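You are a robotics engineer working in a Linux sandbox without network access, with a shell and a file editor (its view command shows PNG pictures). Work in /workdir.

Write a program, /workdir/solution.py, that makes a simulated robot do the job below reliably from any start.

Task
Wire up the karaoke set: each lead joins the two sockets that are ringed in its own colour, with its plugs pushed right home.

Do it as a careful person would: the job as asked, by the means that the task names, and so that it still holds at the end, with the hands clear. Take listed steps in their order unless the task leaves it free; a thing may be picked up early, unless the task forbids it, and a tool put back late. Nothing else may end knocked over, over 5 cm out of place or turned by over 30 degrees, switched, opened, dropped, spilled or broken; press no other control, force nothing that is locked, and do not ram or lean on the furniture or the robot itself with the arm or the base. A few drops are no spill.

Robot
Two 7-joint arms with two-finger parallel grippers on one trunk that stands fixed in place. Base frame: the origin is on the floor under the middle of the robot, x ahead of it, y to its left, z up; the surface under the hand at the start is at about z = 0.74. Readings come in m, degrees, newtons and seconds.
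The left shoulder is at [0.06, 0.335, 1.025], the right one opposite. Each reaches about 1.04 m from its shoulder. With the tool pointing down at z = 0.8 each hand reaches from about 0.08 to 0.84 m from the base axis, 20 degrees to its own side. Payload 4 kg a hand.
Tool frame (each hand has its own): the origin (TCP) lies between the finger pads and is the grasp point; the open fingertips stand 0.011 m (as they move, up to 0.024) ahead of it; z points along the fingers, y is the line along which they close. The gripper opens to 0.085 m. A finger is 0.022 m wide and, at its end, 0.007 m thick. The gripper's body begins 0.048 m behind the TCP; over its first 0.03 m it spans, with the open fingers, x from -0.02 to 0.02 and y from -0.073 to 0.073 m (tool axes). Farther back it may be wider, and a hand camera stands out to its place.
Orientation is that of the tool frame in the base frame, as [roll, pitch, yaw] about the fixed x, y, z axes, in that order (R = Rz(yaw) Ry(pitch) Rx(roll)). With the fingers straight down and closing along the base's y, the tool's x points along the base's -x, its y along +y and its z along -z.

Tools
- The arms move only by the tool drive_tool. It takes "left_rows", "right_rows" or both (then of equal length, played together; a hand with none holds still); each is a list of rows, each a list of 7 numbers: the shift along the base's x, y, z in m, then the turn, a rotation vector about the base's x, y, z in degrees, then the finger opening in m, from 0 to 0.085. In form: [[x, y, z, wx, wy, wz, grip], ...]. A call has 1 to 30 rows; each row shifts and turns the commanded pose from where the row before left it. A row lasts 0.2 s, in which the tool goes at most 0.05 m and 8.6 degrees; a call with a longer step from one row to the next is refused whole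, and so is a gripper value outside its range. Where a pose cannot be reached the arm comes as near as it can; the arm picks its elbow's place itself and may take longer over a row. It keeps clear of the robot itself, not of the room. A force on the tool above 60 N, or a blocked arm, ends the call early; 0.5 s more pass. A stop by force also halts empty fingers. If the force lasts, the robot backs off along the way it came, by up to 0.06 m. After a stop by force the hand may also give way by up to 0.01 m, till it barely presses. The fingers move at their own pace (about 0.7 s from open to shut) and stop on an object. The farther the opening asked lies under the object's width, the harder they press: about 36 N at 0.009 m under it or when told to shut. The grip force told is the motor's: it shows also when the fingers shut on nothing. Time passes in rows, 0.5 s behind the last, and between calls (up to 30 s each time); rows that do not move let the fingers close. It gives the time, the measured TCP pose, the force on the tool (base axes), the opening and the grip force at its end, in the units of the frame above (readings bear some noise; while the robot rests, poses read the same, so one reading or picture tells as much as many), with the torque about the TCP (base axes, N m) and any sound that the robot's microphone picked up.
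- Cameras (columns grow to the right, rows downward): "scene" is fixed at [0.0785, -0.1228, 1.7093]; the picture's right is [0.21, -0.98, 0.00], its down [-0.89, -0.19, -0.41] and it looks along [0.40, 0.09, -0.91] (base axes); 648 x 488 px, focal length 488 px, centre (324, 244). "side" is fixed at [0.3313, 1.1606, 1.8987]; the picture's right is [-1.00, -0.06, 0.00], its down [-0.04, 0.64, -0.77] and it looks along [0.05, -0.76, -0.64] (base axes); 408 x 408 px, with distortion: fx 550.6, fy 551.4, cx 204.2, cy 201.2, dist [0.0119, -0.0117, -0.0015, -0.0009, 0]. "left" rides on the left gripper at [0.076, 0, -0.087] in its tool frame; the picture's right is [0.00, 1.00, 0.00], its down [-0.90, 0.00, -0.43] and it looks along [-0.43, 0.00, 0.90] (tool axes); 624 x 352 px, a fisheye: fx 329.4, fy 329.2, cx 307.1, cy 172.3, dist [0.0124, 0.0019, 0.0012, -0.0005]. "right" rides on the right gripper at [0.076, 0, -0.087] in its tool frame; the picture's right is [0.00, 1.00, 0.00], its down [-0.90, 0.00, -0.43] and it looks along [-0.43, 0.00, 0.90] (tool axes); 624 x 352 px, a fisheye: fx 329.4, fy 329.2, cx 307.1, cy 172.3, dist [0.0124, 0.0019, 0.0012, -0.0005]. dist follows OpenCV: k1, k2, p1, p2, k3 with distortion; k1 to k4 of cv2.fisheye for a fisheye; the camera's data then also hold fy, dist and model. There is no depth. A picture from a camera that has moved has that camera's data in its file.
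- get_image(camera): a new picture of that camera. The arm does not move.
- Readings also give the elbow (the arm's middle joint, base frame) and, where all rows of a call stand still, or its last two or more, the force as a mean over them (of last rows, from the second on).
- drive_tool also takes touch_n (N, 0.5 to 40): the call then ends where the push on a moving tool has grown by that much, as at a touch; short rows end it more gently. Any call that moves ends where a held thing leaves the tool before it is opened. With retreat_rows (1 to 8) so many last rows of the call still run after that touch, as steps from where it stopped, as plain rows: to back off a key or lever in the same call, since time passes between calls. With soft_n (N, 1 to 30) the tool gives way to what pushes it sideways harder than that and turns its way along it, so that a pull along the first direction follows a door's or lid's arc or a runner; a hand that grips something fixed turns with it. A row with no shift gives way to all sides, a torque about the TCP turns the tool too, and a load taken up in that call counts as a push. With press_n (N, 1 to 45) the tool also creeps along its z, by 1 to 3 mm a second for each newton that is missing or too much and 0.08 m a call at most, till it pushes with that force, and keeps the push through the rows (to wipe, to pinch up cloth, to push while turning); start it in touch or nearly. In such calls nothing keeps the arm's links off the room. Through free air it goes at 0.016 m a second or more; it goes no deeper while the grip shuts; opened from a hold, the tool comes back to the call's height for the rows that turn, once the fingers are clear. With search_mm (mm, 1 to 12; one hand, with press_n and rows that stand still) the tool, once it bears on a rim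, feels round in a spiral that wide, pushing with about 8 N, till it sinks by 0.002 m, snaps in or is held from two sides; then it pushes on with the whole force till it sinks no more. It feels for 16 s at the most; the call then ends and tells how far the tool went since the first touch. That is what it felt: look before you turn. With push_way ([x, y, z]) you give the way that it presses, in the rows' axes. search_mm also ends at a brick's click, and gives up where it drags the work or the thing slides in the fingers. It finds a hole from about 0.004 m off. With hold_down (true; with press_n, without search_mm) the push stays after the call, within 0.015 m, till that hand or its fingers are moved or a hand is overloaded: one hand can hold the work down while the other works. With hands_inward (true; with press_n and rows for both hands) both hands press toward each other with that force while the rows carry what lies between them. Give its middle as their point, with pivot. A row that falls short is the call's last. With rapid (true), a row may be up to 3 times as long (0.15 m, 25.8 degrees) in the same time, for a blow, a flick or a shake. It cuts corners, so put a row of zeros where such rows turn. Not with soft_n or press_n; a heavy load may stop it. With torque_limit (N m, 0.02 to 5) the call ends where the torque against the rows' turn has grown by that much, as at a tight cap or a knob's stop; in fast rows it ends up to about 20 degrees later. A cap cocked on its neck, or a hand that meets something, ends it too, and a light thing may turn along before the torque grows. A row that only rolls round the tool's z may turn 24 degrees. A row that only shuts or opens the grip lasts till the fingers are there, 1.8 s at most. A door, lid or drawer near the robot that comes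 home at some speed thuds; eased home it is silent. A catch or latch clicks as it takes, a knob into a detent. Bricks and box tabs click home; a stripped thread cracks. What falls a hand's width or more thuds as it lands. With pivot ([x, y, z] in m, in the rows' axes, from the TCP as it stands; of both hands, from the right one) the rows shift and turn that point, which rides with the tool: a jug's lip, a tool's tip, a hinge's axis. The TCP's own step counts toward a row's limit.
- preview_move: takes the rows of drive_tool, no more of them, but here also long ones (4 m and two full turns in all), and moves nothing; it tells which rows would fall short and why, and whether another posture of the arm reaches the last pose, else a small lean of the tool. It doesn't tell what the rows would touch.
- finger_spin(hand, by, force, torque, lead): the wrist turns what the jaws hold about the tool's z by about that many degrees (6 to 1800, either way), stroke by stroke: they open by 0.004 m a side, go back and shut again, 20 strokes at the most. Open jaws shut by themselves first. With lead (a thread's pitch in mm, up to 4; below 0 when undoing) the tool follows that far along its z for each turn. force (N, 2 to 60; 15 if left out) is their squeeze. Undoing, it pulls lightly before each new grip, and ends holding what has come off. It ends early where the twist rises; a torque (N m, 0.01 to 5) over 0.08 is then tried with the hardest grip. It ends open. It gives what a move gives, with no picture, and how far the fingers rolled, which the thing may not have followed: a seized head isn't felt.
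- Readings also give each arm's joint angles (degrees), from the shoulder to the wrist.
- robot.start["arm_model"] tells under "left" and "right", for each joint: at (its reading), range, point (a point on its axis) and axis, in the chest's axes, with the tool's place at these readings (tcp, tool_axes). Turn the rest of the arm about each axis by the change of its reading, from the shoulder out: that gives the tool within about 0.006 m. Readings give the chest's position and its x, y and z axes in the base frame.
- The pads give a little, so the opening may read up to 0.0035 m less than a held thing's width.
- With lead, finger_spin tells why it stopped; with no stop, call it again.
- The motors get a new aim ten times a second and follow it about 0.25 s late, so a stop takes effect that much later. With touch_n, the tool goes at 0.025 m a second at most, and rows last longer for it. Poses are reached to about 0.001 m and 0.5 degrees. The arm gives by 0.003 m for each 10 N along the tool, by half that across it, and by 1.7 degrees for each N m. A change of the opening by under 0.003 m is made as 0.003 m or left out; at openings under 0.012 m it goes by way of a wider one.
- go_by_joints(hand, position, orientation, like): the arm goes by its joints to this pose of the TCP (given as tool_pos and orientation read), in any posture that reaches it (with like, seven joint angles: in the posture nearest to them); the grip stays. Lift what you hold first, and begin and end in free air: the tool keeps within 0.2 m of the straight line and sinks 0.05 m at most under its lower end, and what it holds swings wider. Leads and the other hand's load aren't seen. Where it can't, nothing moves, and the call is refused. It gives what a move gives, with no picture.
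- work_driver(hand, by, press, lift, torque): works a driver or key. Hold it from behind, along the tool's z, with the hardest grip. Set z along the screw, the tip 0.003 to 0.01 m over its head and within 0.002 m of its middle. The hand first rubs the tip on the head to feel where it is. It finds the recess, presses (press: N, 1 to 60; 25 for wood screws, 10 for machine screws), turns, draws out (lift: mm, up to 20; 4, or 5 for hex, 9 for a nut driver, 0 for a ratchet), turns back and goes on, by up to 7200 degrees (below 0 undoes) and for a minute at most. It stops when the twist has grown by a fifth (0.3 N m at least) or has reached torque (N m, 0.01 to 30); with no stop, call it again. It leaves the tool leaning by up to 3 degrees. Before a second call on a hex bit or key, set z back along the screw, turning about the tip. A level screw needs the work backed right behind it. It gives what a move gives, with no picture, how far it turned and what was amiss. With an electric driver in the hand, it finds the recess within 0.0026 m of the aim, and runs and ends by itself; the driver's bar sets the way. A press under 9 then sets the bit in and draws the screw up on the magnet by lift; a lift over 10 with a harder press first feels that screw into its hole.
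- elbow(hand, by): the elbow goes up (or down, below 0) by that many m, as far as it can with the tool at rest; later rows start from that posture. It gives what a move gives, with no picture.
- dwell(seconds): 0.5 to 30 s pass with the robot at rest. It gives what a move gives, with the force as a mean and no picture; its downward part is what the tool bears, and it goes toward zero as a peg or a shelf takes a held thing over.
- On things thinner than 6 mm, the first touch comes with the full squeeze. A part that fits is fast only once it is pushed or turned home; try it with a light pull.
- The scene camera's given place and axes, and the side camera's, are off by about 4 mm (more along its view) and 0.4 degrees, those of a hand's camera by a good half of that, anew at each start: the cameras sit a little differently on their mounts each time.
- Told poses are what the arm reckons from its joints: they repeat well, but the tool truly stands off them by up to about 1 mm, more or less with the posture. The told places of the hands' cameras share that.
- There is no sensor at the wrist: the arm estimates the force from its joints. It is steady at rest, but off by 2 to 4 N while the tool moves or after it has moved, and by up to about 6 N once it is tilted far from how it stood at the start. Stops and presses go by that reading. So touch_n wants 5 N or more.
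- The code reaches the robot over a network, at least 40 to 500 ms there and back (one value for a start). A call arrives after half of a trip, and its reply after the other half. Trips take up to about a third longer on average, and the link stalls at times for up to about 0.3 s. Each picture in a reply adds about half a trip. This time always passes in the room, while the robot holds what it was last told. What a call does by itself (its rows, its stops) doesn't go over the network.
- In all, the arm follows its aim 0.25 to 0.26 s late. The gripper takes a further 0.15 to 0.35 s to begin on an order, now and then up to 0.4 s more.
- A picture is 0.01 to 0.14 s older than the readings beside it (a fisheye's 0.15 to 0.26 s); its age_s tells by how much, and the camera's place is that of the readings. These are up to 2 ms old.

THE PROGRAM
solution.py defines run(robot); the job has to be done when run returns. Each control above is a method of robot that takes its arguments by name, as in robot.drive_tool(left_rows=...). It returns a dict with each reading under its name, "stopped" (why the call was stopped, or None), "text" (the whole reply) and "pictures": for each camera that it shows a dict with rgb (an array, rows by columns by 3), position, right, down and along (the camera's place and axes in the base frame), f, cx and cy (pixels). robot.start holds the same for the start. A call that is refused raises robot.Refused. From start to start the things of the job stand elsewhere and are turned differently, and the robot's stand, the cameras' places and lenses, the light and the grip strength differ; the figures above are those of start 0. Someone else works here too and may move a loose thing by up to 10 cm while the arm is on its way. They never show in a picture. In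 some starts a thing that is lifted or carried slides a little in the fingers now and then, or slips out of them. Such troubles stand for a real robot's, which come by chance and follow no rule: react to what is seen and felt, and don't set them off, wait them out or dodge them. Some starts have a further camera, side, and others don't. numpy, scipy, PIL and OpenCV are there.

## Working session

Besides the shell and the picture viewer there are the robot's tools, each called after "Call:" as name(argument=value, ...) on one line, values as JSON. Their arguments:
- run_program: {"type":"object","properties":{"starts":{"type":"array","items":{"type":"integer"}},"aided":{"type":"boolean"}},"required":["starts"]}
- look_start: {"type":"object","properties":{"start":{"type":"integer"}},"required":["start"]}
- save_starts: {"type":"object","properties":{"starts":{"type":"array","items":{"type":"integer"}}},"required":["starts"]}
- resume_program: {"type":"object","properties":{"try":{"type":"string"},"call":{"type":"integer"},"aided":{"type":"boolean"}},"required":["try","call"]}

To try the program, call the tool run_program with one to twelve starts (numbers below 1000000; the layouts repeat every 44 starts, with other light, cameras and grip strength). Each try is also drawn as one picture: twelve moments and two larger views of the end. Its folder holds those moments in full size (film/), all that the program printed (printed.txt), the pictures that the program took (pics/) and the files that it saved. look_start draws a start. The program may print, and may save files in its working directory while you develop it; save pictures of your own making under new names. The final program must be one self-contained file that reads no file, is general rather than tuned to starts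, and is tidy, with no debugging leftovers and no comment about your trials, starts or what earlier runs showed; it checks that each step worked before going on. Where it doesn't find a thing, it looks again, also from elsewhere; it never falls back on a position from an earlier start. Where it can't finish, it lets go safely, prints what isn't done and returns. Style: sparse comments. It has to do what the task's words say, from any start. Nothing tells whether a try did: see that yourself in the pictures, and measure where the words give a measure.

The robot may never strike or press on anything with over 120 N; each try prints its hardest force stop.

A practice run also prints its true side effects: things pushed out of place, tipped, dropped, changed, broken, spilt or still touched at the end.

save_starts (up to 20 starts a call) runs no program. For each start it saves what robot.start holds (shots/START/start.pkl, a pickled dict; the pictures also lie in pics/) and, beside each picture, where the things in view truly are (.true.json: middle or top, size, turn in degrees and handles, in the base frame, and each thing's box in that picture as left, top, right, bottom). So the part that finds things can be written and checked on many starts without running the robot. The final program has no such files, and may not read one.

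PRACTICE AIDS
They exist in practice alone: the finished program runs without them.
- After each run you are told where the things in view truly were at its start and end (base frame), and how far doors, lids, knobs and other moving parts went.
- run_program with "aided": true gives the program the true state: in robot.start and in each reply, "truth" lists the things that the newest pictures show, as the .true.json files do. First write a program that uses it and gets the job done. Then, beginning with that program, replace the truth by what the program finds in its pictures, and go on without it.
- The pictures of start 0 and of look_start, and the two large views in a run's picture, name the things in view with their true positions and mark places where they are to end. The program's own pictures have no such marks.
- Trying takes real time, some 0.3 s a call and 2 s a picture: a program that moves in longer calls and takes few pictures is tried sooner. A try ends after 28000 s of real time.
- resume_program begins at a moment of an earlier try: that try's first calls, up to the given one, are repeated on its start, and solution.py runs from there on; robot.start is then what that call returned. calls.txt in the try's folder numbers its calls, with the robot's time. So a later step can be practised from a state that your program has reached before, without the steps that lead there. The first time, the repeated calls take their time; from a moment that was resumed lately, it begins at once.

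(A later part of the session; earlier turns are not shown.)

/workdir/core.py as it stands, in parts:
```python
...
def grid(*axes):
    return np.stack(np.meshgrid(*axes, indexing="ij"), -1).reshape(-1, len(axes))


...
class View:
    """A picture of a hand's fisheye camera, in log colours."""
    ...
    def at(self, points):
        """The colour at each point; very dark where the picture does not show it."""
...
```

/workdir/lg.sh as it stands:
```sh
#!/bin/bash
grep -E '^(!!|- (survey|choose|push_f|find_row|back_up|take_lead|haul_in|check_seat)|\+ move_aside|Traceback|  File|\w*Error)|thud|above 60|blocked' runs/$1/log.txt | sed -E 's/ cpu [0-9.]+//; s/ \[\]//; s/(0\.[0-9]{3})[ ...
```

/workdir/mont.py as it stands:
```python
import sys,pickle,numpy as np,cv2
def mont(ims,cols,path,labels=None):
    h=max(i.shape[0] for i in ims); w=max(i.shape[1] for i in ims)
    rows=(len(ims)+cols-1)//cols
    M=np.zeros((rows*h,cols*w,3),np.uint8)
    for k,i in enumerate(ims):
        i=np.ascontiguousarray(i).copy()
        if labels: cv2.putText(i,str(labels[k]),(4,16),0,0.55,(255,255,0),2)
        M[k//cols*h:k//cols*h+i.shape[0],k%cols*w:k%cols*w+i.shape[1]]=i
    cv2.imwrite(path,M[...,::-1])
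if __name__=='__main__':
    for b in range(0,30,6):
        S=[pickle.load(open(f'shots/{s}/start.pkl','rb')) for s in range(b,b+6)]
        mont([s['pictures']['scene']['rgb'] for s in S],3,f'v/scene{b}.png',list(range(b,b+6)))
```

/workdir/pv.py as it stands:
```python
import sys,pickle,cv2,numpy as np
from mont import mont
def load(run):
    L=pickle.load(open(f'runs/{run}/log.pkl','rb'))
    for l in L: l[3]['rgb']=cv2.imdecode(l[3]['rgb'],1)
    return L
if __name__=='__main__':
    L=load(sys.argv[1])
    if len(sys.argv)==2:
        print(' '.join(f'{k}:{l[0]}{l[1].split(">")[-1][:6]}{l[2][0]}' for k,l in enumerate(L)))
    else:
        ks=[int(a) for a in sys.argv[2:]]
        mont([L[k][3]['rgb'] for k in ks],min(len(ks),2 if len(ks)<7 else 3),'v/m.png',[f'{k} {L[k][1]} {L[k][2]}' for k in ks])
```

```bash
cd /workdir && ./lg.sh 028_start56 130 | cut -c1-130; grep -nE ' F \[-?[2-9][0-9]\.| F \[[^]]*, -?[1-9][0-9]\.' runs/028_start56/log.txt | grep -v '>push ' | cut -c1-190 | head
```

```text
- find_row None ('[<screen [.663, .187] h-.2> <player [.663, -.004] h.1> <speaker [.663, -.202] h-.1> <microphone [.640, -.347] h-
- back_up None [<microphone [.661, -.353] h.0>]  
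- survey [<y[.580, .065] h-61 s.76> <y[.533, .038] h-58 s.77> <w[.556, -.031] h-89 s.84> <w[.500, -.032] h-89 s.84> <red[.527, -.2
+ move_aside [<red[.527, -.201] h117 s.83>]
- take_lead right  
- survey [<y[.580, .065] h-61 s.76> <y[.533, .038] h-58 s.77> <w[.556, -.031] h-89 s.83> <w[.500, -.032] h-89 s.83> <red[.464, -.2
+ move_aside [<red[.464, -.212] h97 s.80>]
- take_lead right  
- survey [<y[.580, .065] h-61 s.77> <y[.534, .038] h-57 s.76> <w[.500, -.032] h-89 s.84> <w[.556, -.031] h-89 s.82> <red[.471, -.1
- choose None  
- choose None  
+ move_aside [<b[.572, -.129] h106 s.75>]
- take_lead right  
- survey [<y[.581, .065] h-60 s.76> <y[.534, .037] h-58 s.76> <w[.501, -.033] h-89 s.85> <w[.556, -.032] h-89 s.83> <red[.498, -.1
- choose None  
- choose [right 35 <b@microphone [.661, -.353]> -12]  
- check_seat .005 [<b@microphone [.662, -.357]>]  
- push_from_behind True [<b@microphone [.662, -.357]>]  
- check_seat .003 [<b@microphone [.662, -.357]>]  
- survey [<y[.580, .065] h-61 s.77> <y[.534, .038] h-58 s.76> <w[.556, -.032] h-89 s.85> <w[.501, -.032] h-89 s.83> <red[.498, -.1
- choose [right 45 <b@speaker [.663, -.256]> 0]  
- check_seat .003 [<b@speaker [.660, -.245]>]  
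- push_from_behind True [<b@speaker [.660, -.245]>]  
- check_seat .001 [<b@speaker [.660, -.245]>]  
- survey [<y[.580, .065] h-61 s.77> <y[.534, .038] h-57 s.75> <w[.556, -.031] h-89 s.86> <w[.500, -.032] h-89 s.84> <red[.471, -.1
- choose [right 45 <red@speaker [.661, -.191]> 0]  
- check_seat .002 [<red@speaker [.660, -.194]>]  
- survey [<y[.580, .065] h-61 s.78> <y[.533, .038] h-58 s.76> <w[.556, -.031] h-89 s.86> <w[.500, -.032] h-89 s.83> <red[.471, -.1
- choose [right 35 <red@player [.663, -.059]> 0]  
- check_seat .002 [<red@player [.661, -.055]>]  
- survey [<y[.533, .038] h-58 s.77> <y[.580, .065] h-61 s.76> <w[.556, -.031] h-89 s.87> <w[.500, -.032] h-89 s.84>]  
- choose [left 45 <w@player [.661, -.000]> 0]  
- check_seat .002 [<w@player [.663, .000]>]  
- survey [<y[.581, .068] h-64 s.77> <y[.531, .041] h-49 s.78> <w[.500, -.035] h-84 s.81>]  
- choose [left 45 <w@speaker [.660, -.140]> 0]  
- check_seat .000 [<w@speaker [.662, -.142]>]  
- survey [<y[.558, .081] h18 s.75> <y[.534, .032] h-6 s.75>]  
- choose [left 45 <y@screen [.663, .157]> 0]  
- check_seat .000 [<y@screen [.662, .160]>]  
- survey [<y[.539, .057] h22 s.73>]  
+ move_aside [<y[.539, .057] h22 s.73>]
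- take_lead left  
- survey [<y[.519, .094] h30 s.72>]  
+ move_aside [<y[.519, .094] h30 s.72>]
- take_lead left  
- survey [<y[.484, .133] h36 s.74>]  
+ move_aside [<y[.484, .133] h36 s.74>]
- take_lead left  
- survey [<y[.435, .075] h-55 s.77>]  
+ move_aside [<y[.435, .075] h-55 s.77>]
- take_lead left  
- survey [<y[.481, .095] h-58 s.76>]  
- choose [left 45 <y@player [.663, .055]> 0]  
!! the y socket of the player is not where it was
- back_up None [<player [.663, .010] h.0>]  
- survey [<y[.532, .088] h-63 s.76>]  
- choose [left 45 <y@player [.663, .065]> 0]  
- check_seat .001 [<y@player [.662, .064]>]  
```

View /workdir/runs/028_start56/film.png

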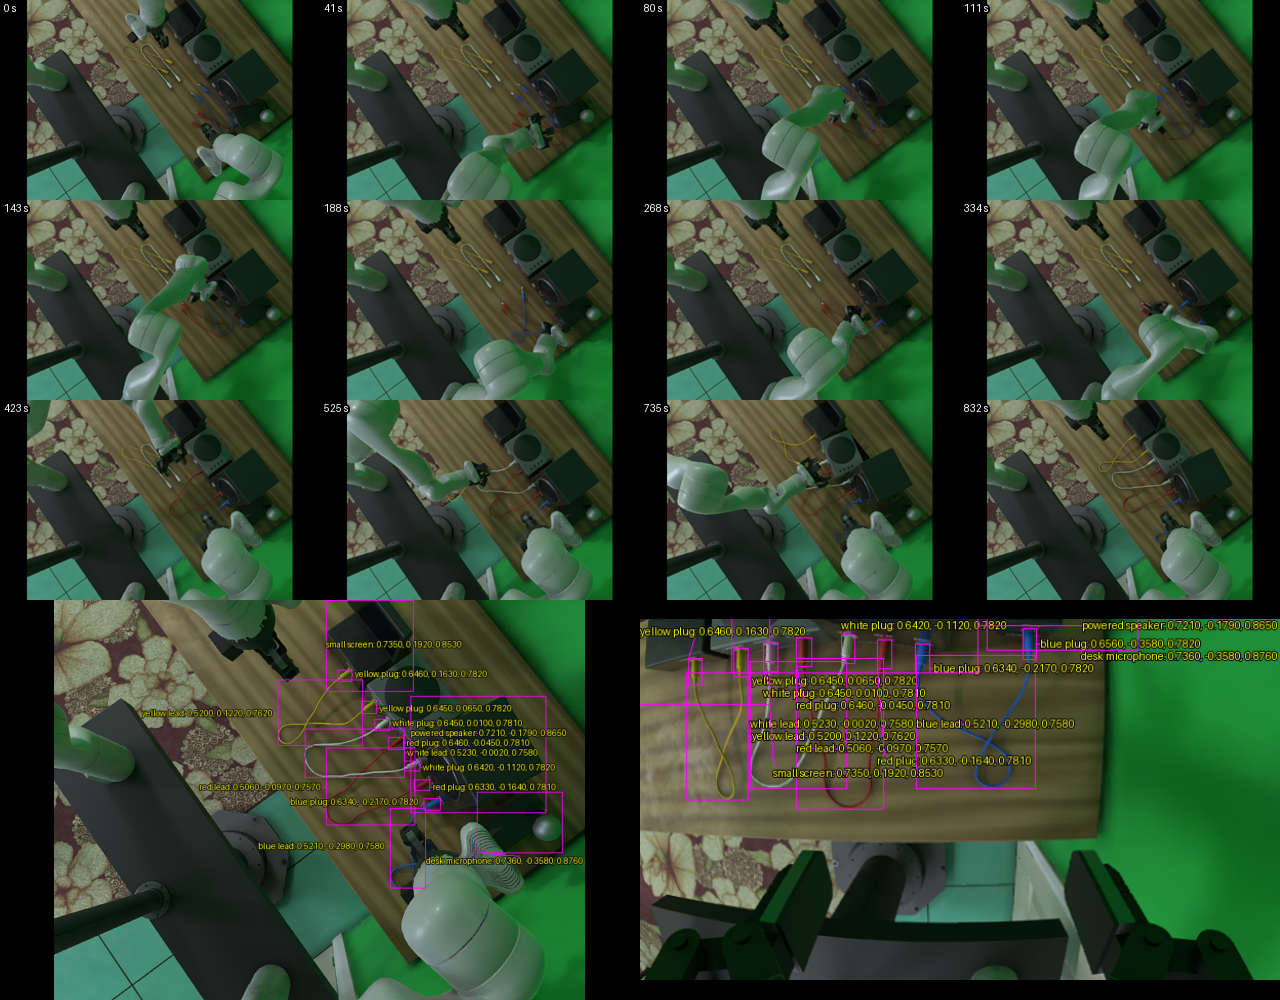

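```bash
cd /workdir && grep -nE 'PIC|^!!|^\+ (move_aside|set_down|plug_in)' runs/028_start56/log.txt | awk -F: '{print $2}' | sed -n '/y.*screen/,$p' | grep -v 'survey PIC.*right' | cut -c1-80 | tr '\n' ';' ; echo; sed -n '/+ plug_in \[left <yellow@player/,/not where/p' runs/028_start56/log.txt | head -12 | cut -c1-200
```

```text
+ plug_in [left <yellow@screen [0.6636, 0.1578]>];301 plug_in PIC 55 left;317 plug_in>check_seat PIC 56 left;320 survey PIC 57 left;+ move_aside [<yellow [0.5394, 0.0578] h22 s0.73>];323 move_aside>take_lead PIC 59 left;+ set_down [left];336 survey PIC 60 left;+ move_aside [<yellow [0.5192, 0.0943] h30 s0.72>];339 move_aside>take_lead PIC 62 left;+ set_down [left];352 survey PIC 63 left;+ move_aside [<yellow [0.4845, 0.1335] h36 s0.74>];355 move_aside>take_lead PIC 65 left;+ set_down [left];369 survey PIC 66 left;+ move_aside [<yellow [0.4355, 0.0753] h-55 s0.77>];372 move_aside>take_lead PIC 68 left;+ set_down [left];386 survey PIC 69 left;389 pick>find_again PIC 71 left;394 pick PIC 72 left;+ plug_in [left <yellow@player [0.6632, 0.0558]>];398 plug_in PIC 73 left;!! the yellow socket of the player is not where it was;+ set_down [left];411 back_up PIC 74 left;421 back_up PIC 75 left;425 survey PIC 76 left;429 pick>find_again PIC 78 left;434 pick PIC 79 left;+ plug_in [left <yellow@player [0.6639, 0.0654]>];438 plug_in PIC 80 left;451 plug_in>check_seat PIC 81 left;455 inspect PIC 82 left;458 inspect PIC 83 right;
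+ plug_in [left <yellow@player [0.6632, 0.0558]>]
396 plug_in l dr t 707.2 [0.6055, 0.0548, 0.8365] [-179.8, -44.9, 0.3] F [-0.3, -1.2, 0.2] g 0.013 35.8   
397 plug_in l dr t 708.4 [0.6046, 0.0564, 0.8009] [-179.9, -44.7, -0.1] F [-0.3, -2.0, 1.0] g 0.013 36.1   
398 plug_in PIC 73 left
!! the yellow socket of the player is not where it was
+ plug_in [left <yellow@player [0.6639, 0.0654]>]
436 plug_in l dr t 783.1 [0.6061, 0.0659, 0.8373] [-179.5, -44.9, -0.5] F [0.2, -2.6, -0.2] g 0.013 36.1   
437 plug_in l dr t 784.3 [0.6056, 0.0651, 0.8001] [179.5, -45.1, 0.2] F [0.0, -2.4, -0.7] g 0.013 35.5   
438 plug_in PIC 80 left
439 plug_in l dr t 786.2 [0.6169, 0.0637, 0.8024] [179.5, -45.1, 0.2] F [-0.4, -2.2, 0.1] g 0.013 35.7   
+ push [left [_ _ 0.0000] _ _]
440 plug_in>push l dr t 787.2 [0.622, 0.0637, 0.8005] [-179.4, -45.0, 0.0] F [-0.4, -1.8, 0.7] g 0.013 35.9   
```

```bash
cd /workdir && python pv.py 028_start56 57 59 60 62 63 65 66 68 69; sed -n '/^320 survey/,/^386 survey/p' runs/028_start56/log.txt | grep -E ' (dr|go) ' | awk '{$1=$1};1' | sed -E 's/move_aside>//; s/\(\[.*//' | cut -c1-130 | grep -E 'set_down|take_lead . dr' | head -48
```

```text
324 take_lead l dr t 567.6 [0.5145, 0.0456, 0.8548] [179.9, -20.0, -164.2] F [1.8, -1.3, 0.6] g 0.0202 0.1
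325 take_lead l dr t 568.8 [0.5047, 0.0444, 0.7814] [179.8, -20.0, -161.1] F [1.8, -1.1, 0.5] g 0.0202 0.0
326 take_lead l dr t 570.0 [0.5039, 0.0451, 0.7667] [-179.8, -19.8, -160.8] F [0.8, -0.9, 0.4] g 0.0202 0.0
327 take_lead l dr t 571.8 [0.5044, 0.0448, 0.7671] [-179.8, -19.8, -160.8] F [1.3, -1.1, -0.2] g 0.0076 35.6
328 take_lead l dr t 572.8 [0.5038, 0.0452, 0.7917] [-179.8, -19.8, -160.8] F [0.9, -1.0, -0.2] g 0.0076 35.6
329 set_down l dr t 574.2 [0.4832, 0.086, 0.7926] [-179.5, -19.6, -160.9] F [4.3, -3.8, 0.7] g 0.0076 35.1
330 set_down l dr t 575.0 [0.4819, 0.088, 0.7792] [-179.7, -20.3, -160.7] F [3.6, -3.3, 1.4] g 0.0076 35.1
331 set_down l dr t 576.2 [0.4824, 0.0864, 0.7689] [-179.6, -19.5, -161.2] F [3.8, -2.5, 1.8] g 0.0076 35.4
332 set_down l dr t 578.7 [0.4831, 0.086, 0.7696] [-179.6, -19.5, -161.2] F [0.3, -0.7, 0.8] g 0.0299 0.1
333 set_down l dr t 579.9 [0.4783, 0.0882, 0.8352] [179.6, -19.8, -160.4] F [1.4, -1.7, 0.2] g 0.0299 0.0
340 take_lead l dr t 603.5 [0.4964, 0.0795, 0.8549] [180.0, -20.0, -152.8] F [0.2, -1.7, 0.2] g 0.0194 0.1
341 take_lead l dr t 604.8 [0.4856, 0.0769, 0.7811] [179.9, -20.1, -149.9] F [0.3, -1.6, 1.2] g 0.0194 0.0
342 take_lead l dr t 606.1 [0.4858, 0.0769, 0.7672] [-180.0, -20.0, -149.9] F [0.8, -0.9, 0.4] g 0.0194 0.0
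343 take_lead l dr t 607.7 [0.4858, 0.0769, 0.767] [-180.0, -20.0, -149.9] F [0.5, -0.9, 0.5] g 0.0076 36.0
344 take_lead l dr t 608.7 [0.4854, 0.0776, 0.7921] [179.9, -20.0, -149.9] F [1.1, -1.5, -0.9] g 0.0076 36.0
345 set_down l dr t 610.1 [0.4591, 0.1085, 0.7944] [-178.6, -19.3, -149.9] F [9.9, -9.2, 1.2] g 0.0076 36.0
346 set_down l dr t 610.9 [0.4473, 0.1191, 0.7778] [179.4, -20.4, -149.8] F [2.3, -2.8, 0.9] g 0.0076 36.2
347 set_down l dr t 612.1 [0.4506, 0.1161, 0.7671] [179.5, -20.3, -149.9] F [1.0, -0.2, 1.1] g 0.0076 35.5
348 set_down l dr t 613.7 [0.4507, 0.1161, 0.7671] [179.5, -20.3, -149.9] F [1.0, 0.1, 0.8] g 0.0299 0.0
349 set_down l dr t 614.9 [0.4519, 0.1146, 0.8372] [-179.9, -19.9, -150.1] F [1.2, 0.2, -0.6] g 0.0299 0.0
356 take_lead l dr t 635.9 [0.4012, 0.1145, 0.8546] [179.9, -19.9, 84.4] F [-0.4, -0.5, 0.3] g 0.0202 0.2
357 take_lead l dr t 637.1 [0.3984, 0.125, 0.7815] [-179.9, -20.1, 81.7] F [-0.2, 0.2, 0.7] g 0.0202 0.1
358 take_lead l dr t 638.3 [0.3982, 0.1244, 0.7668] [-179.8, -20.1, 81.2] F [0.1, -1.1, 0.6] g 0.0202 0.1
359 take_lead l dr t 640.0 [0.3982, 0.1244, 0.7668] [-179.8, -20.1, 81.2] F [0.1, -1.1, 0.6] g 0.0029 35.6
360 take_lead l dr t 641.0 [0.3979, 0.1246, 0.7925] [-179.9, -20.0, 81.2] F [-0.7, -1.6, 0.4] g 0.0029 35.3
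361 set_down l dr t 642.4 [0.3843, 0.1693, 0.7913] [-179.9, -20.0, 81.2] F [-0.4, -1.7, 1.4] g 0.0029 35.5
362 set_down l dr t 643.2 [0.3835, 0.1688, 0.7788] [-179.8, -20.1, 81.1] F [-1.2, -1.1, 0.8] g 0.0029 35.9
363 set_down l dr t 644.4 [0.3829, 0.1696, 0.7681] [-179.8, -20.1, 81.2] F [0.7, -1.6, 1.5] g 0.0029 35.6
364 set_down l dr t 646.2 [0.3828, 0.1696, 0.7681] [-179.8, -20.1, 81.2] F [0.7, -1.6, 1.4] g 0.0299 0.1
365 set_down l dr t 647.4 [0.3836, 0.1693, 0.8366] [-179.9, -20.0, 81.2] F [-1.2, -0.5, 1.0] g 0.0299 0.0
373 take_lead l dr t 667.2 [0.4191, 0.0974, 0.8548] [-179.9, -19.8, 122.0] F [-1.3, -0.6, 0.4] g 0.0205 0.0
374 take_lead l dr t 668.6 [0.4115, 0.1045, 0.7811] [179.8, -20.5, 122.1] F [0.0, -0.7, 1.0] g 0.0205 0.1
375 take_lead l dr t 669.8 [0.4116, 0.1052, 0.767] [-179.9, -19.7, 122.0] F [-0.4, -1.5, 1.3] g 0.0205 0.0
376 take_lead l dr t 671.4 [0.4114, 0.1049, 0.767] [-179.9, -19.7, 122.0] F [-0.7, -1.3, 1.0] g 0.0072 35.2
377 take_lead l dr t 672.4 [0.4114, 0.1047, 0.7924] [-179.9, -19.7, 122.0] F [-0.7, -0.1, -0.7] g 0.0072 35.0
378 set_down l dr t 673.8 [0.4575, 0.1281, 0.7916] [-179.8, -19.7, 122.0] F [-0.5, -1.2, 1.0] g 0.0072 34.9
379 set_down l dr t 674.6 [0.4575, 0.1284, 0.7791] [-179.9, -19.7, 122.0] F [-0.2, -0.4, -0.4] g 0.0072 35.4
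380 set_down l dr t 675.8 [0.4574, 0.1287, 0.7681] [-179.9, -19.7, 122.0] F [-0.7, -0.7, 0.6] g 0.0072 35.2
381 set_down l dr t 677.4 [0.4583, 0.128, 0.768] [-179.9, -19.7, 122.0] F [-0.6, -1.1, 0.2] g 0.0299 0.0
382 set_down l dr t 678.6 [0.4567, 0.1284, 0.8376] [-179.9, -19.7, 122.0] F [-0.1, -0.8, 0.6] g 0.0299 0.0
```

View /workdir/v/m.png

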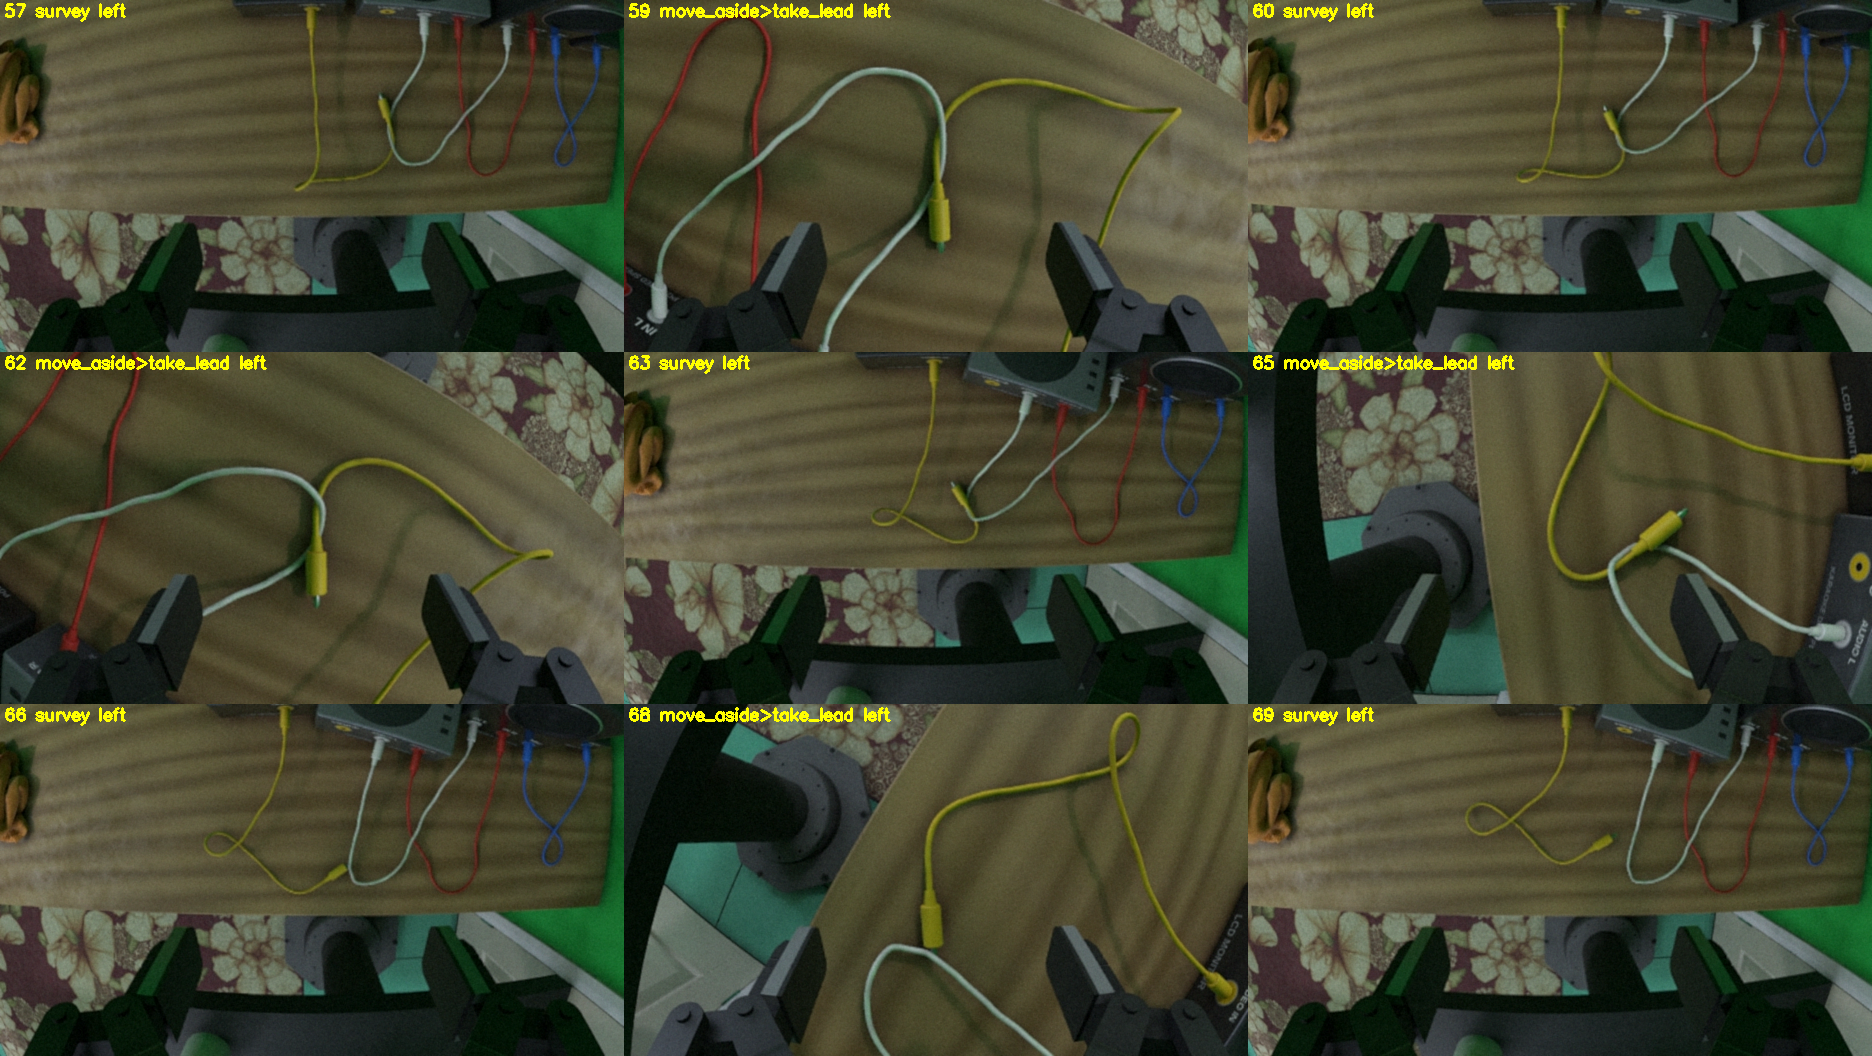

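```bash
cd /workdir && ./lg.sh 028_start45 120 | sed -n '/w@player/,$p' | cut -c1-120; grep -nE 'PIC' runs/028_start45/log.txt | awk -F: '{print $2}' | tail -48 | grep -v 'survey PIC.*right' | sed -E 's/ PIC / /; s/ left//' | tr '\n' ';'
```

```text
- choose [left 35 <w@player [.559, .000]> 0]  
- check_seat .000 [<w@player [.559, .001]>]  
- survey [<y[.507, .045] h-57 s.74> <y[.463, .023] h-57 s.61> <w[.388, .079] h-132 s.68>]  
+ move_aside [<w[.388, .079] h-132 s.68>]
- take_lead left  
- survey [<y[.515, .046] h-39 s.75> <y[.496, -.017] h-28 s.70> <w[.423, -.018] h-74 s.66>]  
+ move_aside [<y[.496, -.017] h-28 s.70>]
- take_lead left  
- survey [<y[.516, .048] h-33 s.72> <y[.435, .089] h-3 s.66> <w[.445, -.019] h-95 s.81>]  
- choose [left 45 <w@speaker [.561, -.139]> 0]  
- check_seat -.000 [<w@speaker [.559, -.141]>]  
- survey [<y[.518, .045] h-35 s.74> <y[.432, -.085] h-40 s.61>]  
- choose [left 35 <y@screen [.558, .175]> 0]  
- check_seat -.000 [<y@screen [.559, .171]>]  
- survey [<y[.432, -.085] h-40 s.61>]  
+ move_aside [<y[.432, -.085] h-40 s.61>]
- take_lead left  
- survey [<y[.378, .101] h95 s.75>]  
- choose [left 25 <y@player [.559, .056]> 0]  
!! the y socket of the player is not where it was
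- back_up None [<player [.560, .01] h.0>]  
- survey [<y[.434, .102] h105 s.68>]  
- choose [left 25 <y@player [.560, .065]> 0]  
- check_seat .013 [<y@player [.558, .065]>]  
- push_from_behind False [<y@player [.558, .065]>]  
- check_seat None [<y@player [.558, .065]>]  
!! the plug missed the y socket of the player
- back_up None [<player [.560, .009] h.0>]  
- survey [<y[.530, .074] h14 s.70>]  
- choose [left 52 <y@player [.560, .064]> 0]  
- check_seat None [<y@player [.559, .065]>]  
!! the plug missed the y socket of the player
- back_up None [<player [.560, .009] h.0>]  
- survey [<y[.522, .075] h3 s.73>]  
- choose [left 45 <y@player [.560, .064]> 0]  
- check_seat .000 [<y@player [.559, .065]>]  
283 survey 50;286 move_aside>take_lead>find_again 52;299 survey 53;303 pick>find_again 55;308 pick 56;312 plug_in 57;326 plug_in>check_seat 58;329 survey 59;332 pick>find_again 61;337 pick 62;341 plug_in 63;356 plug_in>check_seat 64;358 survey 65;361 move_aside>take_lead 67;375 survey 68;378 pick>find_again 70;383 pick 71;387 plug_in 72;398 back_up 73;408 back_up 74;410 survey 75;413 pick>find_again 77;418 pick 78;422 plug_in 79;438 plug_in>check_seat 80;447 plug_in>check_seat 81;450 back_up 82;453 survey 83;456 pick>find_again 85;461 pick 86;465 plug_in 87;482 plug_in>check_seat 88;486 back_up 89;489 survey 90;492 pick>find_again 92;497 pick 93;501 plug_in 94;515 plug_in>check_seat 95;519 inspect 96;523 inspect 97 right;
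```

```bash
cd /workdir && python pv.py 028_start45 65 67 68 77 79 80 85 87 88; sed -n '/^422 plug_in/,/^438/p;/^465 plug_in/,/^482/p' runs/028_start45/log.txt | grep -E ' dr ' | awk '{$1=$1};1' | sed -E 's/plug_in>?//; s/ l dr t [0-9.]+//' | cut -c1-110; sed -n '/^361 move/,/^375/p' runs/028_start45/log.txt | grep set_down | cut -c1-130
```

```text
423  [0.5172, 0.0657, 0.8025] [179.9, -24.8, 0.2] F [-0.5, 0.9, 0.4] g 0.0128 36.7
424 push [0.5224, 0.065, 0.8025] [-179.6, -24.5, -0.4] F [0.7, 1.3, 0.8] g 0.0128 37.0
425 push [0.526, 0.0652, 0.8033] [179.9, -24.7, -0.1] F [0.9, -0.1, 1.6] g 0.0128 36.7
426 push [0.5287, 0.0645, 0.8028] [180.0, -24.6, -0.2] F [-0.6, 0.7, 1.7] g 0.0128 36.5
427 push [0.5314, 0.0661, 0.8018] [180.0, -24.6, 0.3] F [0.1, 0.1, 1.3] g 0.0128 36.7
428 push [0.5339, 0.0648, 0.8027] [179.9, -24.6, 0.3] F [-0.4, 0.5, 0.8] g 0.0128 37.3
429 push [0.5338, 0.065, 0.8027] [-179.7, -24.7, -0.4] F [-6.4, 1.1, 0.0] g 0.0128 37.3
430 push [0.534, 0.065, 0.8029] [-179.6, -24.5, -0.5] F [-12.5, 2.4, 2.5] g 0.0128 37.4
431 push [0.534, 0.065, 0.8029] [179.7, -24.3, 0.0] F [-18.2, 4.1, 5.9] g 0.0128 36.7
432 push [0.5341, 0.0648, 0.803] [180.0, -24.1, 0.1] F [-21.7, 3.2, 5.5] g 0.0128 37.2
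433 push [0.5339, 0.0649, 0.8027] [-179.9, -24.6, 0.0] F [-27.0, 4.7, 8.3] g 0.0128 36.5
434 push [0.534, 0.0649, 0.8028] [-179.6, -24.4, -0.5] F [-4.1, 2.2, 2.6] g 0.0128 37.4
435 check_seat [0.534, 0.0649, 0.8029] [-179.6, -24.4, -0.5] F [0.5, 1.9, 1.6] g 0.0294 0.1
436 check_seat [0.5058, 0.0649, 0.8635] [-179.6, -24.5, -0.5] F [2.9, -0.1, -1.2] g 0.0294 0.2
437 check_seat [0.5059, 0.0648, 0.863] [-179.6, -24.4, -0.5] F [2.5, 0.0, -1.3] g 0.0851 0.0
466  [0.5135, 0.0657, 0.8001] [179.9, -51.8, 0.3] F [0.5, 1.5, 1.0] g 0.0128 36.8
467 push [0.5183, 0.0643, 0.7987] [179.9, -51.8, 0.2] F [0.4, 1.0, 0.2] g 0.0128 36.8
468 push [0.5206, 0.0655, 0.7998] [-179.7, -52.5, -0.6] F [0.5, 1.6, -0.7] g 0.0128 37.2
469 push [0.5245, 0.0657, 0.7995] [179.9, -51.8, 0.2] F [1.0, 2.5, 0.9] g 0.0128 36.8
470 push [0.526, 0.0643, 0.7988] [179.9, -51.7, 0.2] F [-1.2, 2.9, -0.8] g 0.0128 36.8
471 push [0.526, 0.0648, 0.799] [179.8, -51.9, -0.4] F [-5.7, 0.6, -0.9] g 0.0128 37.2
472 push [0.526, 0.0643, 0.799] [-179.6, -51.9, -0.2] F [-11.4, 1.2, 0.7] g 0.0128 36.7
473 push [0.526, 0.0644, 0.799] [-179.6, -51.7, -0.3] F [-16.1, 1.5, 2.3] g 0.0128 36.8
474 push [0.5263, 0.0646, 0.7986] [179.6, -51.6, 0.0] F [-21.3, 0.8, 1.9] g 0.0128 36.2
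475 push [0.5272, 0.0646, 0.7972] [-179.7, -51.8, -0.5] F [-23.4, -0.6, 0.0] g 0.0128 36.4
476 push [0.5284, 0.0647, 0.7964] [180.0, -51.4, -0.4] F [-23.7, -0.5, -1.8] g 0.0128 36.5
477 push [0.5292, 0.0646, 0.7958] [179.3, -51.2, 0.6] F [-24.7, 0.4, -1.6] g 0.0128 36.5
478 push [0.5289, 0.065, 0.7976] [179.4, -51.4, 0.3] F [-3.5, 1.0, 0.1] g 0.0128 36.5
479 check_seat [0.529, 0.065, 0.7973] [179.3, -51.5, 0.4] F [1.5, 0.3, -0.3] g 0.0294 0.0
480 check_seat [0.5006, 0.065, 0.8568] [179.3, -51.5, 0.4] F [3.5, 0.5, 0.5] g 0.0294 0.1
481 check_seat [0.5009, 0.0649, 0.8572] [179.3, -51.5, 0.4] F [3.5, 0.5, 0.4] g 0.0848 0.1
+ set_down [left]
367 move_aside>set_down l dr t 783.9 [0.3778, -0.0627, 0.8366] [-179.9, -20.2, -153.6] F [1.4, 2.8, -2.1] g 0.0032 36.9   
368 move_aside>set_down l dr t 786.4 [0.3439, 0.0825, 0.8381] [-179.3, -20.0, -153.6] F [5.6, -6.1, -2.5] g 0.0032 36.6   
369 move_aside>set_down l dr t 787.9 [0.3414, 0.0848, 0.78] [179.8, -20.3, -153.2] F [4.8, -2.5, 1.5] g 0.0032 37.1   
370 move_aside>set_down l dr t 789.3 [0.3424, 0.0836, 0.7694] [-180.0, -20.3, -153.7] F [5.1, -3.6, 2.8] g 0.0032 37.2   
371 move_aside>set_down l dr t 792.3 [0.3433, 0.0834, 0.7702] [-179.8, -20.3, -153.7] F [0.5, 0.7, -1.3] g 0.0301 0.0   
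372 move_aside>set_down l dr t 793.8 [0.3379, 0.0867, 0.8338] [179.9, -20.0, -153.8] F [0.8, -0.8, -2.4] g 0.0304 0.7   
- set_down None [] cpu 0.2  
```

View /workdir/v/m.png

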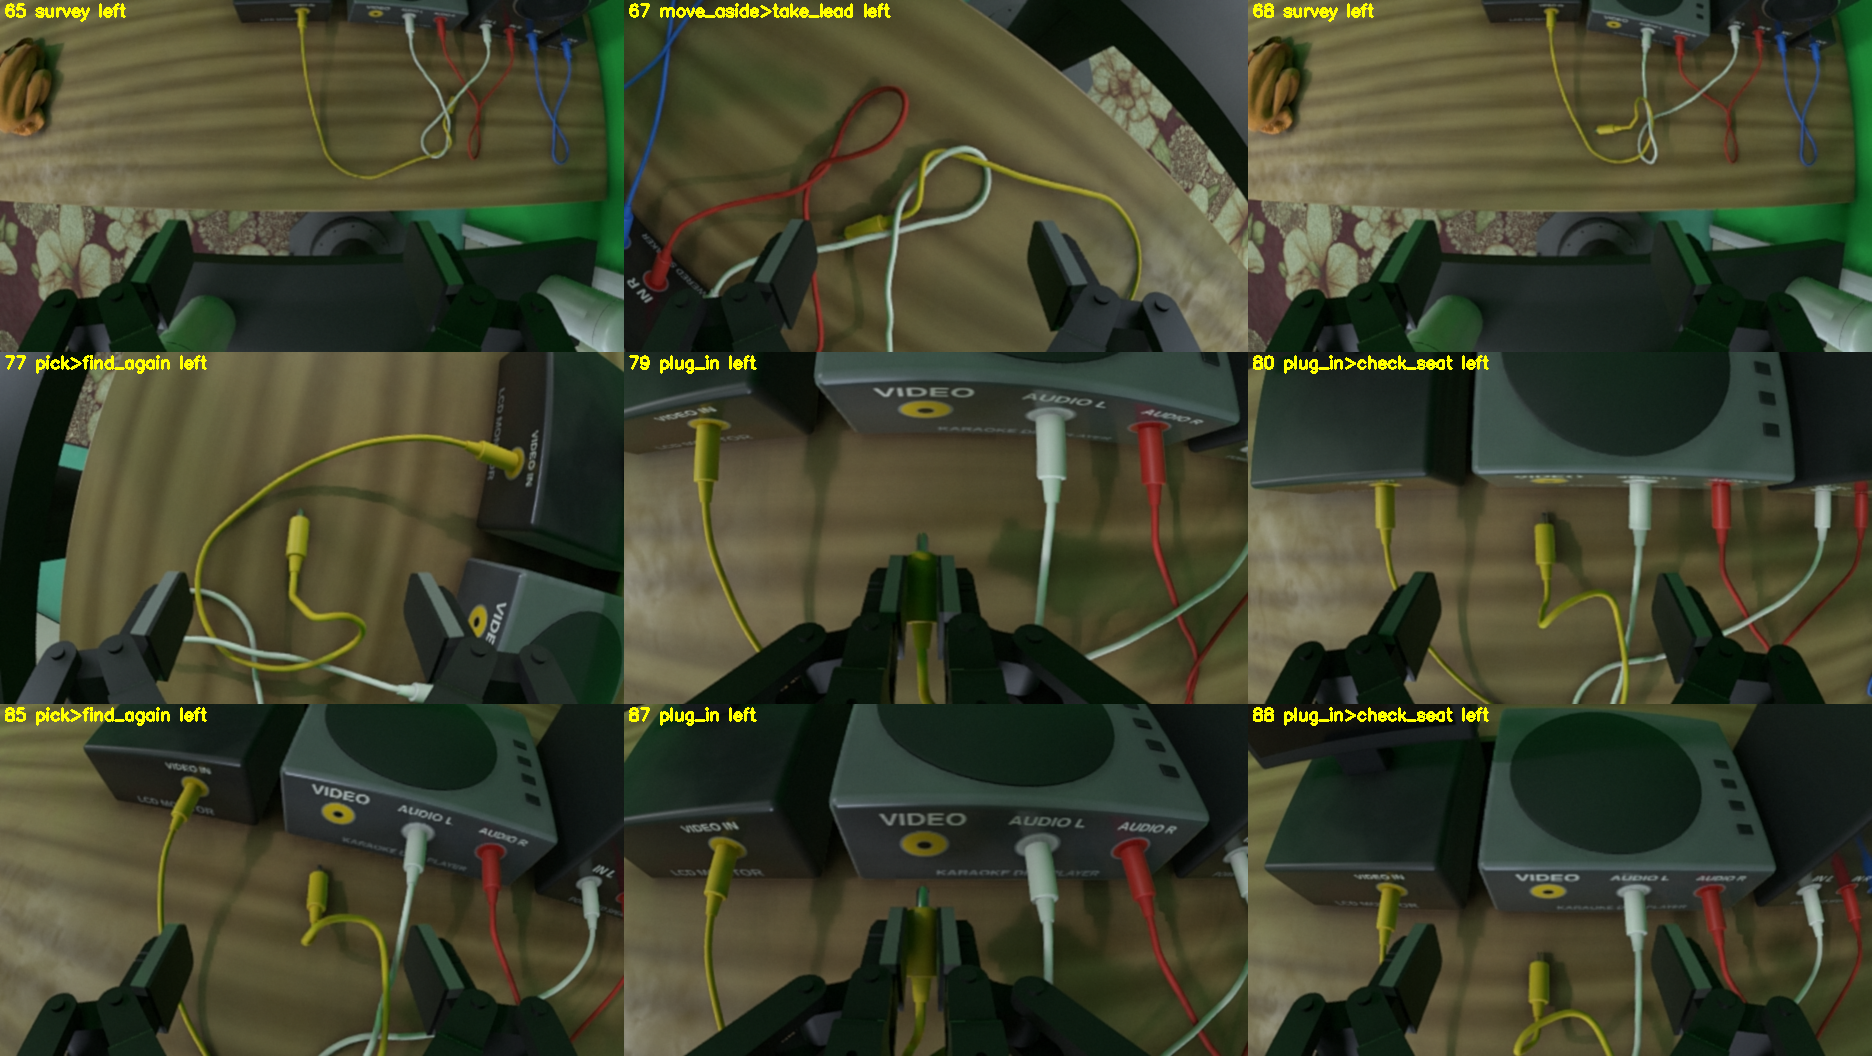

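```bash
cd /workdir && ./lg.sh 028_start50 150 | grep -v -e check_seat -e push_f | sed -n '3,$p' | cut -c1-110 | uniq | head -30; cat > t19.py <<'E'
from off import *
import pv
L=pv.load('028_start50')
ks=[k for k,l in enumerate(L) if l[1]=='survey' and l[2]=='left']
ims=[]
for k in ks[:1]+ks[4:9]:
    v=View(L[k][3]); g=grid(np.arange(0.62,0.3,-0.0008),np.arange(0.34,0.0,-0.0008),[0.747])
    im=np.exp(v.at(g)).reshape(400,-1,3)-8; im=np.clip(im*1.5,0,255).astype(np.uint8); ims.append(im)
from mont import mont
mont(ims,3,'v/m.png',[str(k) for k in ks[:1]+ks[4:9]])
E
python t19.py
```

```text
- back_up None [<microphone [.611, -.373] h.0>]  
- survey [<y[.502, .011] h-94 s.77> <y[.556, .009] h-94 s.75> <w[.440, .023] h-74 s.89> <w[.387, .007] h-75 s.
- choose None  
- choose [right 35 <b@microphone [.611, -.373]> 0]  
- survey [<y[.502, .012] h-93 s.77> <y[.557, .009] h-93 s.73> <w[.440, .023] h-74 s.90> <w[.387, .007] h-75 s.
- choose [right 25 <b@speaker [.611, -.248]> 24]  
- survey [<y[.503, .013] h-94 s.72> <y[.556, .010] h-94 s.74> <w[.440, .023] h-74 s.88> <w[.387, .007] h-75 s.
- choose [left 45 <red@speaker [.608, -.193]> 0]  
- survey [<y[.503, .014] h-94 s.74> <y[.556, .010] h-93 s.76> <w[.440, .022] h-74 s.87> <w[.388, .006] h-75 s.
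- choose [right 35 <red@player [.613, -.051]> 0]  
- survey [<y[.556, .009] h-94 s.78> <y[.503, .012] h-95 s.73> <w[.440, .022] h-74 s.89> <w[.387, .006] h-75 s.
+ move_aside [<y[.556, .009] h-94 s.78>]
- take_lead left  
- survey [<y[.504, .017] h-92 s.75> <y[.460, .038] h-108 s.71> <w[.441, .022] h-74 s.93> <w[.387, .006] h-75 s
+ move_aside [<y[.504, .017] h-92 s.75>]
- take_lead left  
- survey [<y[.441, .098] h-95 s.51> <w[.440, .022] h-74 s.88> <w[.387, .006] h-75 s.84>]  
- choose [left 52 <w@player [.608, .000]> 0]  
- survey [<y[.442, .099] h-93 s.50> <w[.368, -.032] h-89 s.79>]  
- choose [left 52 <w@speaker [.611, -.139]> 0]  
- survey []  
!! no loose y plug is in sight
- survey []  
!! no loose y plug is in sight
- survey []  
!! no loose y plug is in sight
- survey []  
!! no loose y plug is in sight
- survey [<y[.440, .099] h-96 s.50>]  
+ move_aside [<y[.440, .099] h-96 s.50>]
```

View /workdir/v/m.png

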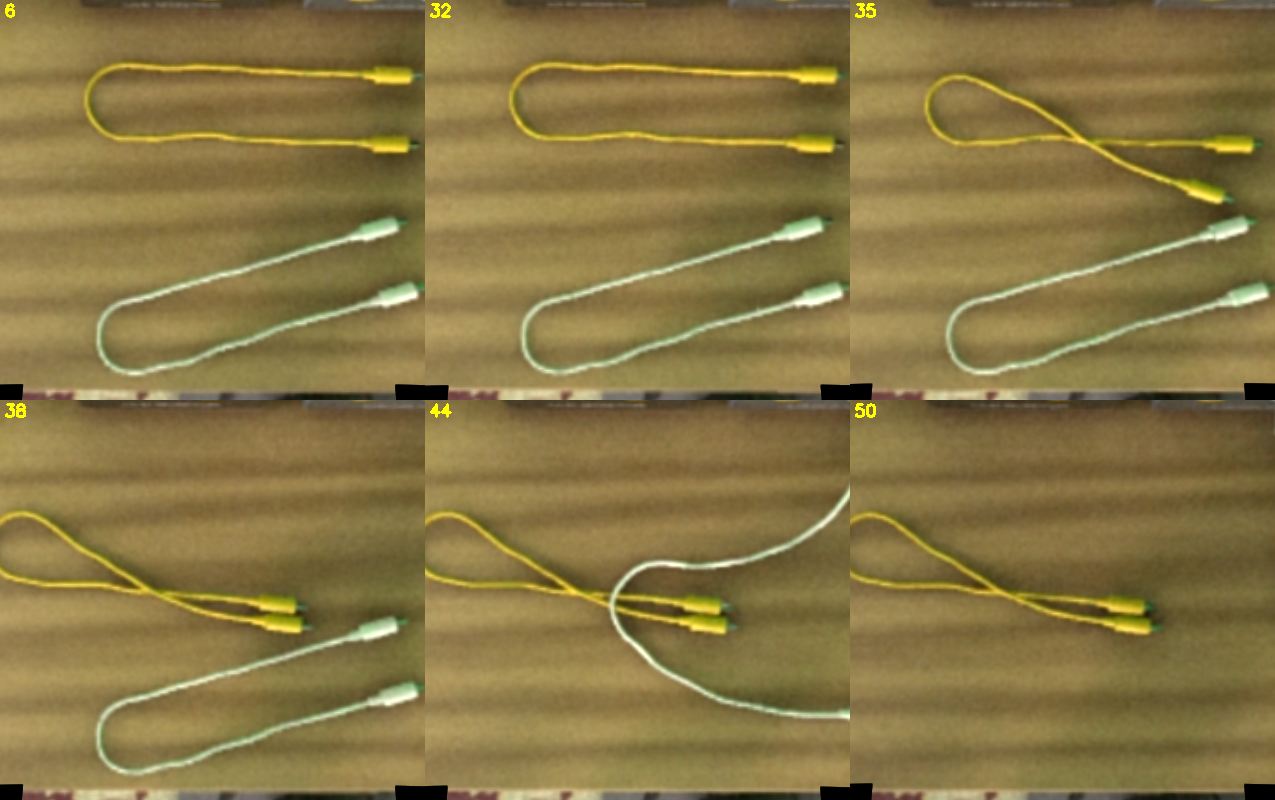

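```bash
cd /workdir && ./lg.sh 028_start51 400 | sed -E 's/<[yw]\[[^>]*> ?//g' | sed -n '3,30p' | cut -c1-150; grep -E 'find_again PIC' runs/028_start51/log.txt | head -8 | tr '\n' ';'
```

```text
- back_up None [<screen [.660, .200] h.0>]  
- survey [<red[.587, -.007] h73 s.79> <red[.535, .005] h73 s.76> <b[.562, -.140] h97 s.74> <b[.617, -.134] h96 s.74>]  
- choose None  
- choose [right 35 <b@microphone [.660, -.367]> 0]  
- check_seat -.001 [<b@microphone [.658, -.370]>]  
- survey [<red[.587, -.010] h73 s.81> <red[.535, .007] h73 s.78> <b[.601, -.212] h91 s.74>]  
- choose None  
+ move_aside [<b[.601, -.212] h91 s.74>]
- take_lead right  
- survey [<red[.587, -.010] h73 s.79> <red[.534, .007] h74 s.77> <b[.543, -.238] h112 s.73>]  
- choose [right 25 <b@speaker [.660, -.248]> 24]  
!! a cable lies across the pin of the b plug
- survey [<red[.587, -.010] h73 s.78> <red[.534, .006] h74 s.78> <b[.542, -.239] h112 s.75>]  
- choose [right 25 <b@speaker [.660, -.248]> 24]  
!! a cable lies across the pin of the b plug
- survey [<red[.587, -.010] h73 s.82> <red[.535, .007] h73 s.77> <b[.542, -.238] h112 s.73>]  
+ move_aside [<b[.542, -.238] h112 s.73>]
- take_lead right  
- survey [<red[.586, -.010] h73 s.79> <red[.536, .005] h73 s.76> <b[.494, -.249] h115 s.73>]  
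- choose [right 25 <b@speaker [.660, -.248]> 24]  
!! a cable lies across the pin of the b plug
- survey [<red[.587, -.011] h73 s.81> <red[.534, .006] h74 s.77> <b[.494, -.250] h115 s.72>]  
- choose [right 25 <b@speaker [.660, -.248]> 24]  
!! a cable lies across the pin of the b plug
- survey [<red[.587, -.011] h73 s.79> <red[.534, .006] h73 s.77> <b[.494, -.249] h115 s.73>]  
+ move_aside [<b[.494, -.249] h115 s.73>]
- take_lead right  
- survey [<red[.534, .006] h73 s.77> <red[.587, -.010] h73 s.76> <b[.535, -.253] h118 s.74>]  
37 pick>find_again PIC 8 right;72 move_aside>take_lead>find_again PIC 14 right;88 pick>find_again PIC 17 right;101 pick>find_again PIC 21 right;132 pick>find_again PIC 28 right;146 pick>find_again PIC 32 right;177 pick>find_again PIC 39 right;191 pick>find_again PIC 43 right;
```

```bash
cd /workdir && python pv.py 028_start51 14 17 28 39 && python - <<'E'
import cv2
im=cv2.imread('/workdir/v/m.png'); cv2.imwrite('/workdir/v/m.png',cv2.resize(im,None,fx=0.8,fy=0.8,interpolation=cv2.INTER_AREA))
E
sed -n '/^88 pick/,/^!! a cable/p' runs/028_start51/log.txt | cut -c1-150
```

```text
88 pick>find_again PIC 17 right
- find_again <blue [0.5423, -0.2389] h112 s0.93> [] cpu 0.1  
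89 pick r dr t 201.8 [0.5515, -0.2737, 0.8537] [-179.8, -24.8, 111.9] F [2.3, 0.3, 0.9] g 0.0256 0.0   
90 pick r dr t 203.0 [0.5512, -0.2602, 0.782] [179.8, -25.3, 111.6] F [1.1, 0.5, 1.3] g 0.0256 0.1   
91 pick r dr t 204.2 [0.5502, -0.2611, 0.7666] [-179.9, -24.7, 111.9] F [0.8, 0.5, 1.2] g 0.0256 0.0   
92 pick r dr t 205.8 [0.5504, -0.261, 0.7669] [-180.0, -24.7, 111.9] F [1.1, 0.6, 1.5] g 0.0148 35.7   
93 pick PIC 18 right
!! a cable lies across the pin of the blue plug
```

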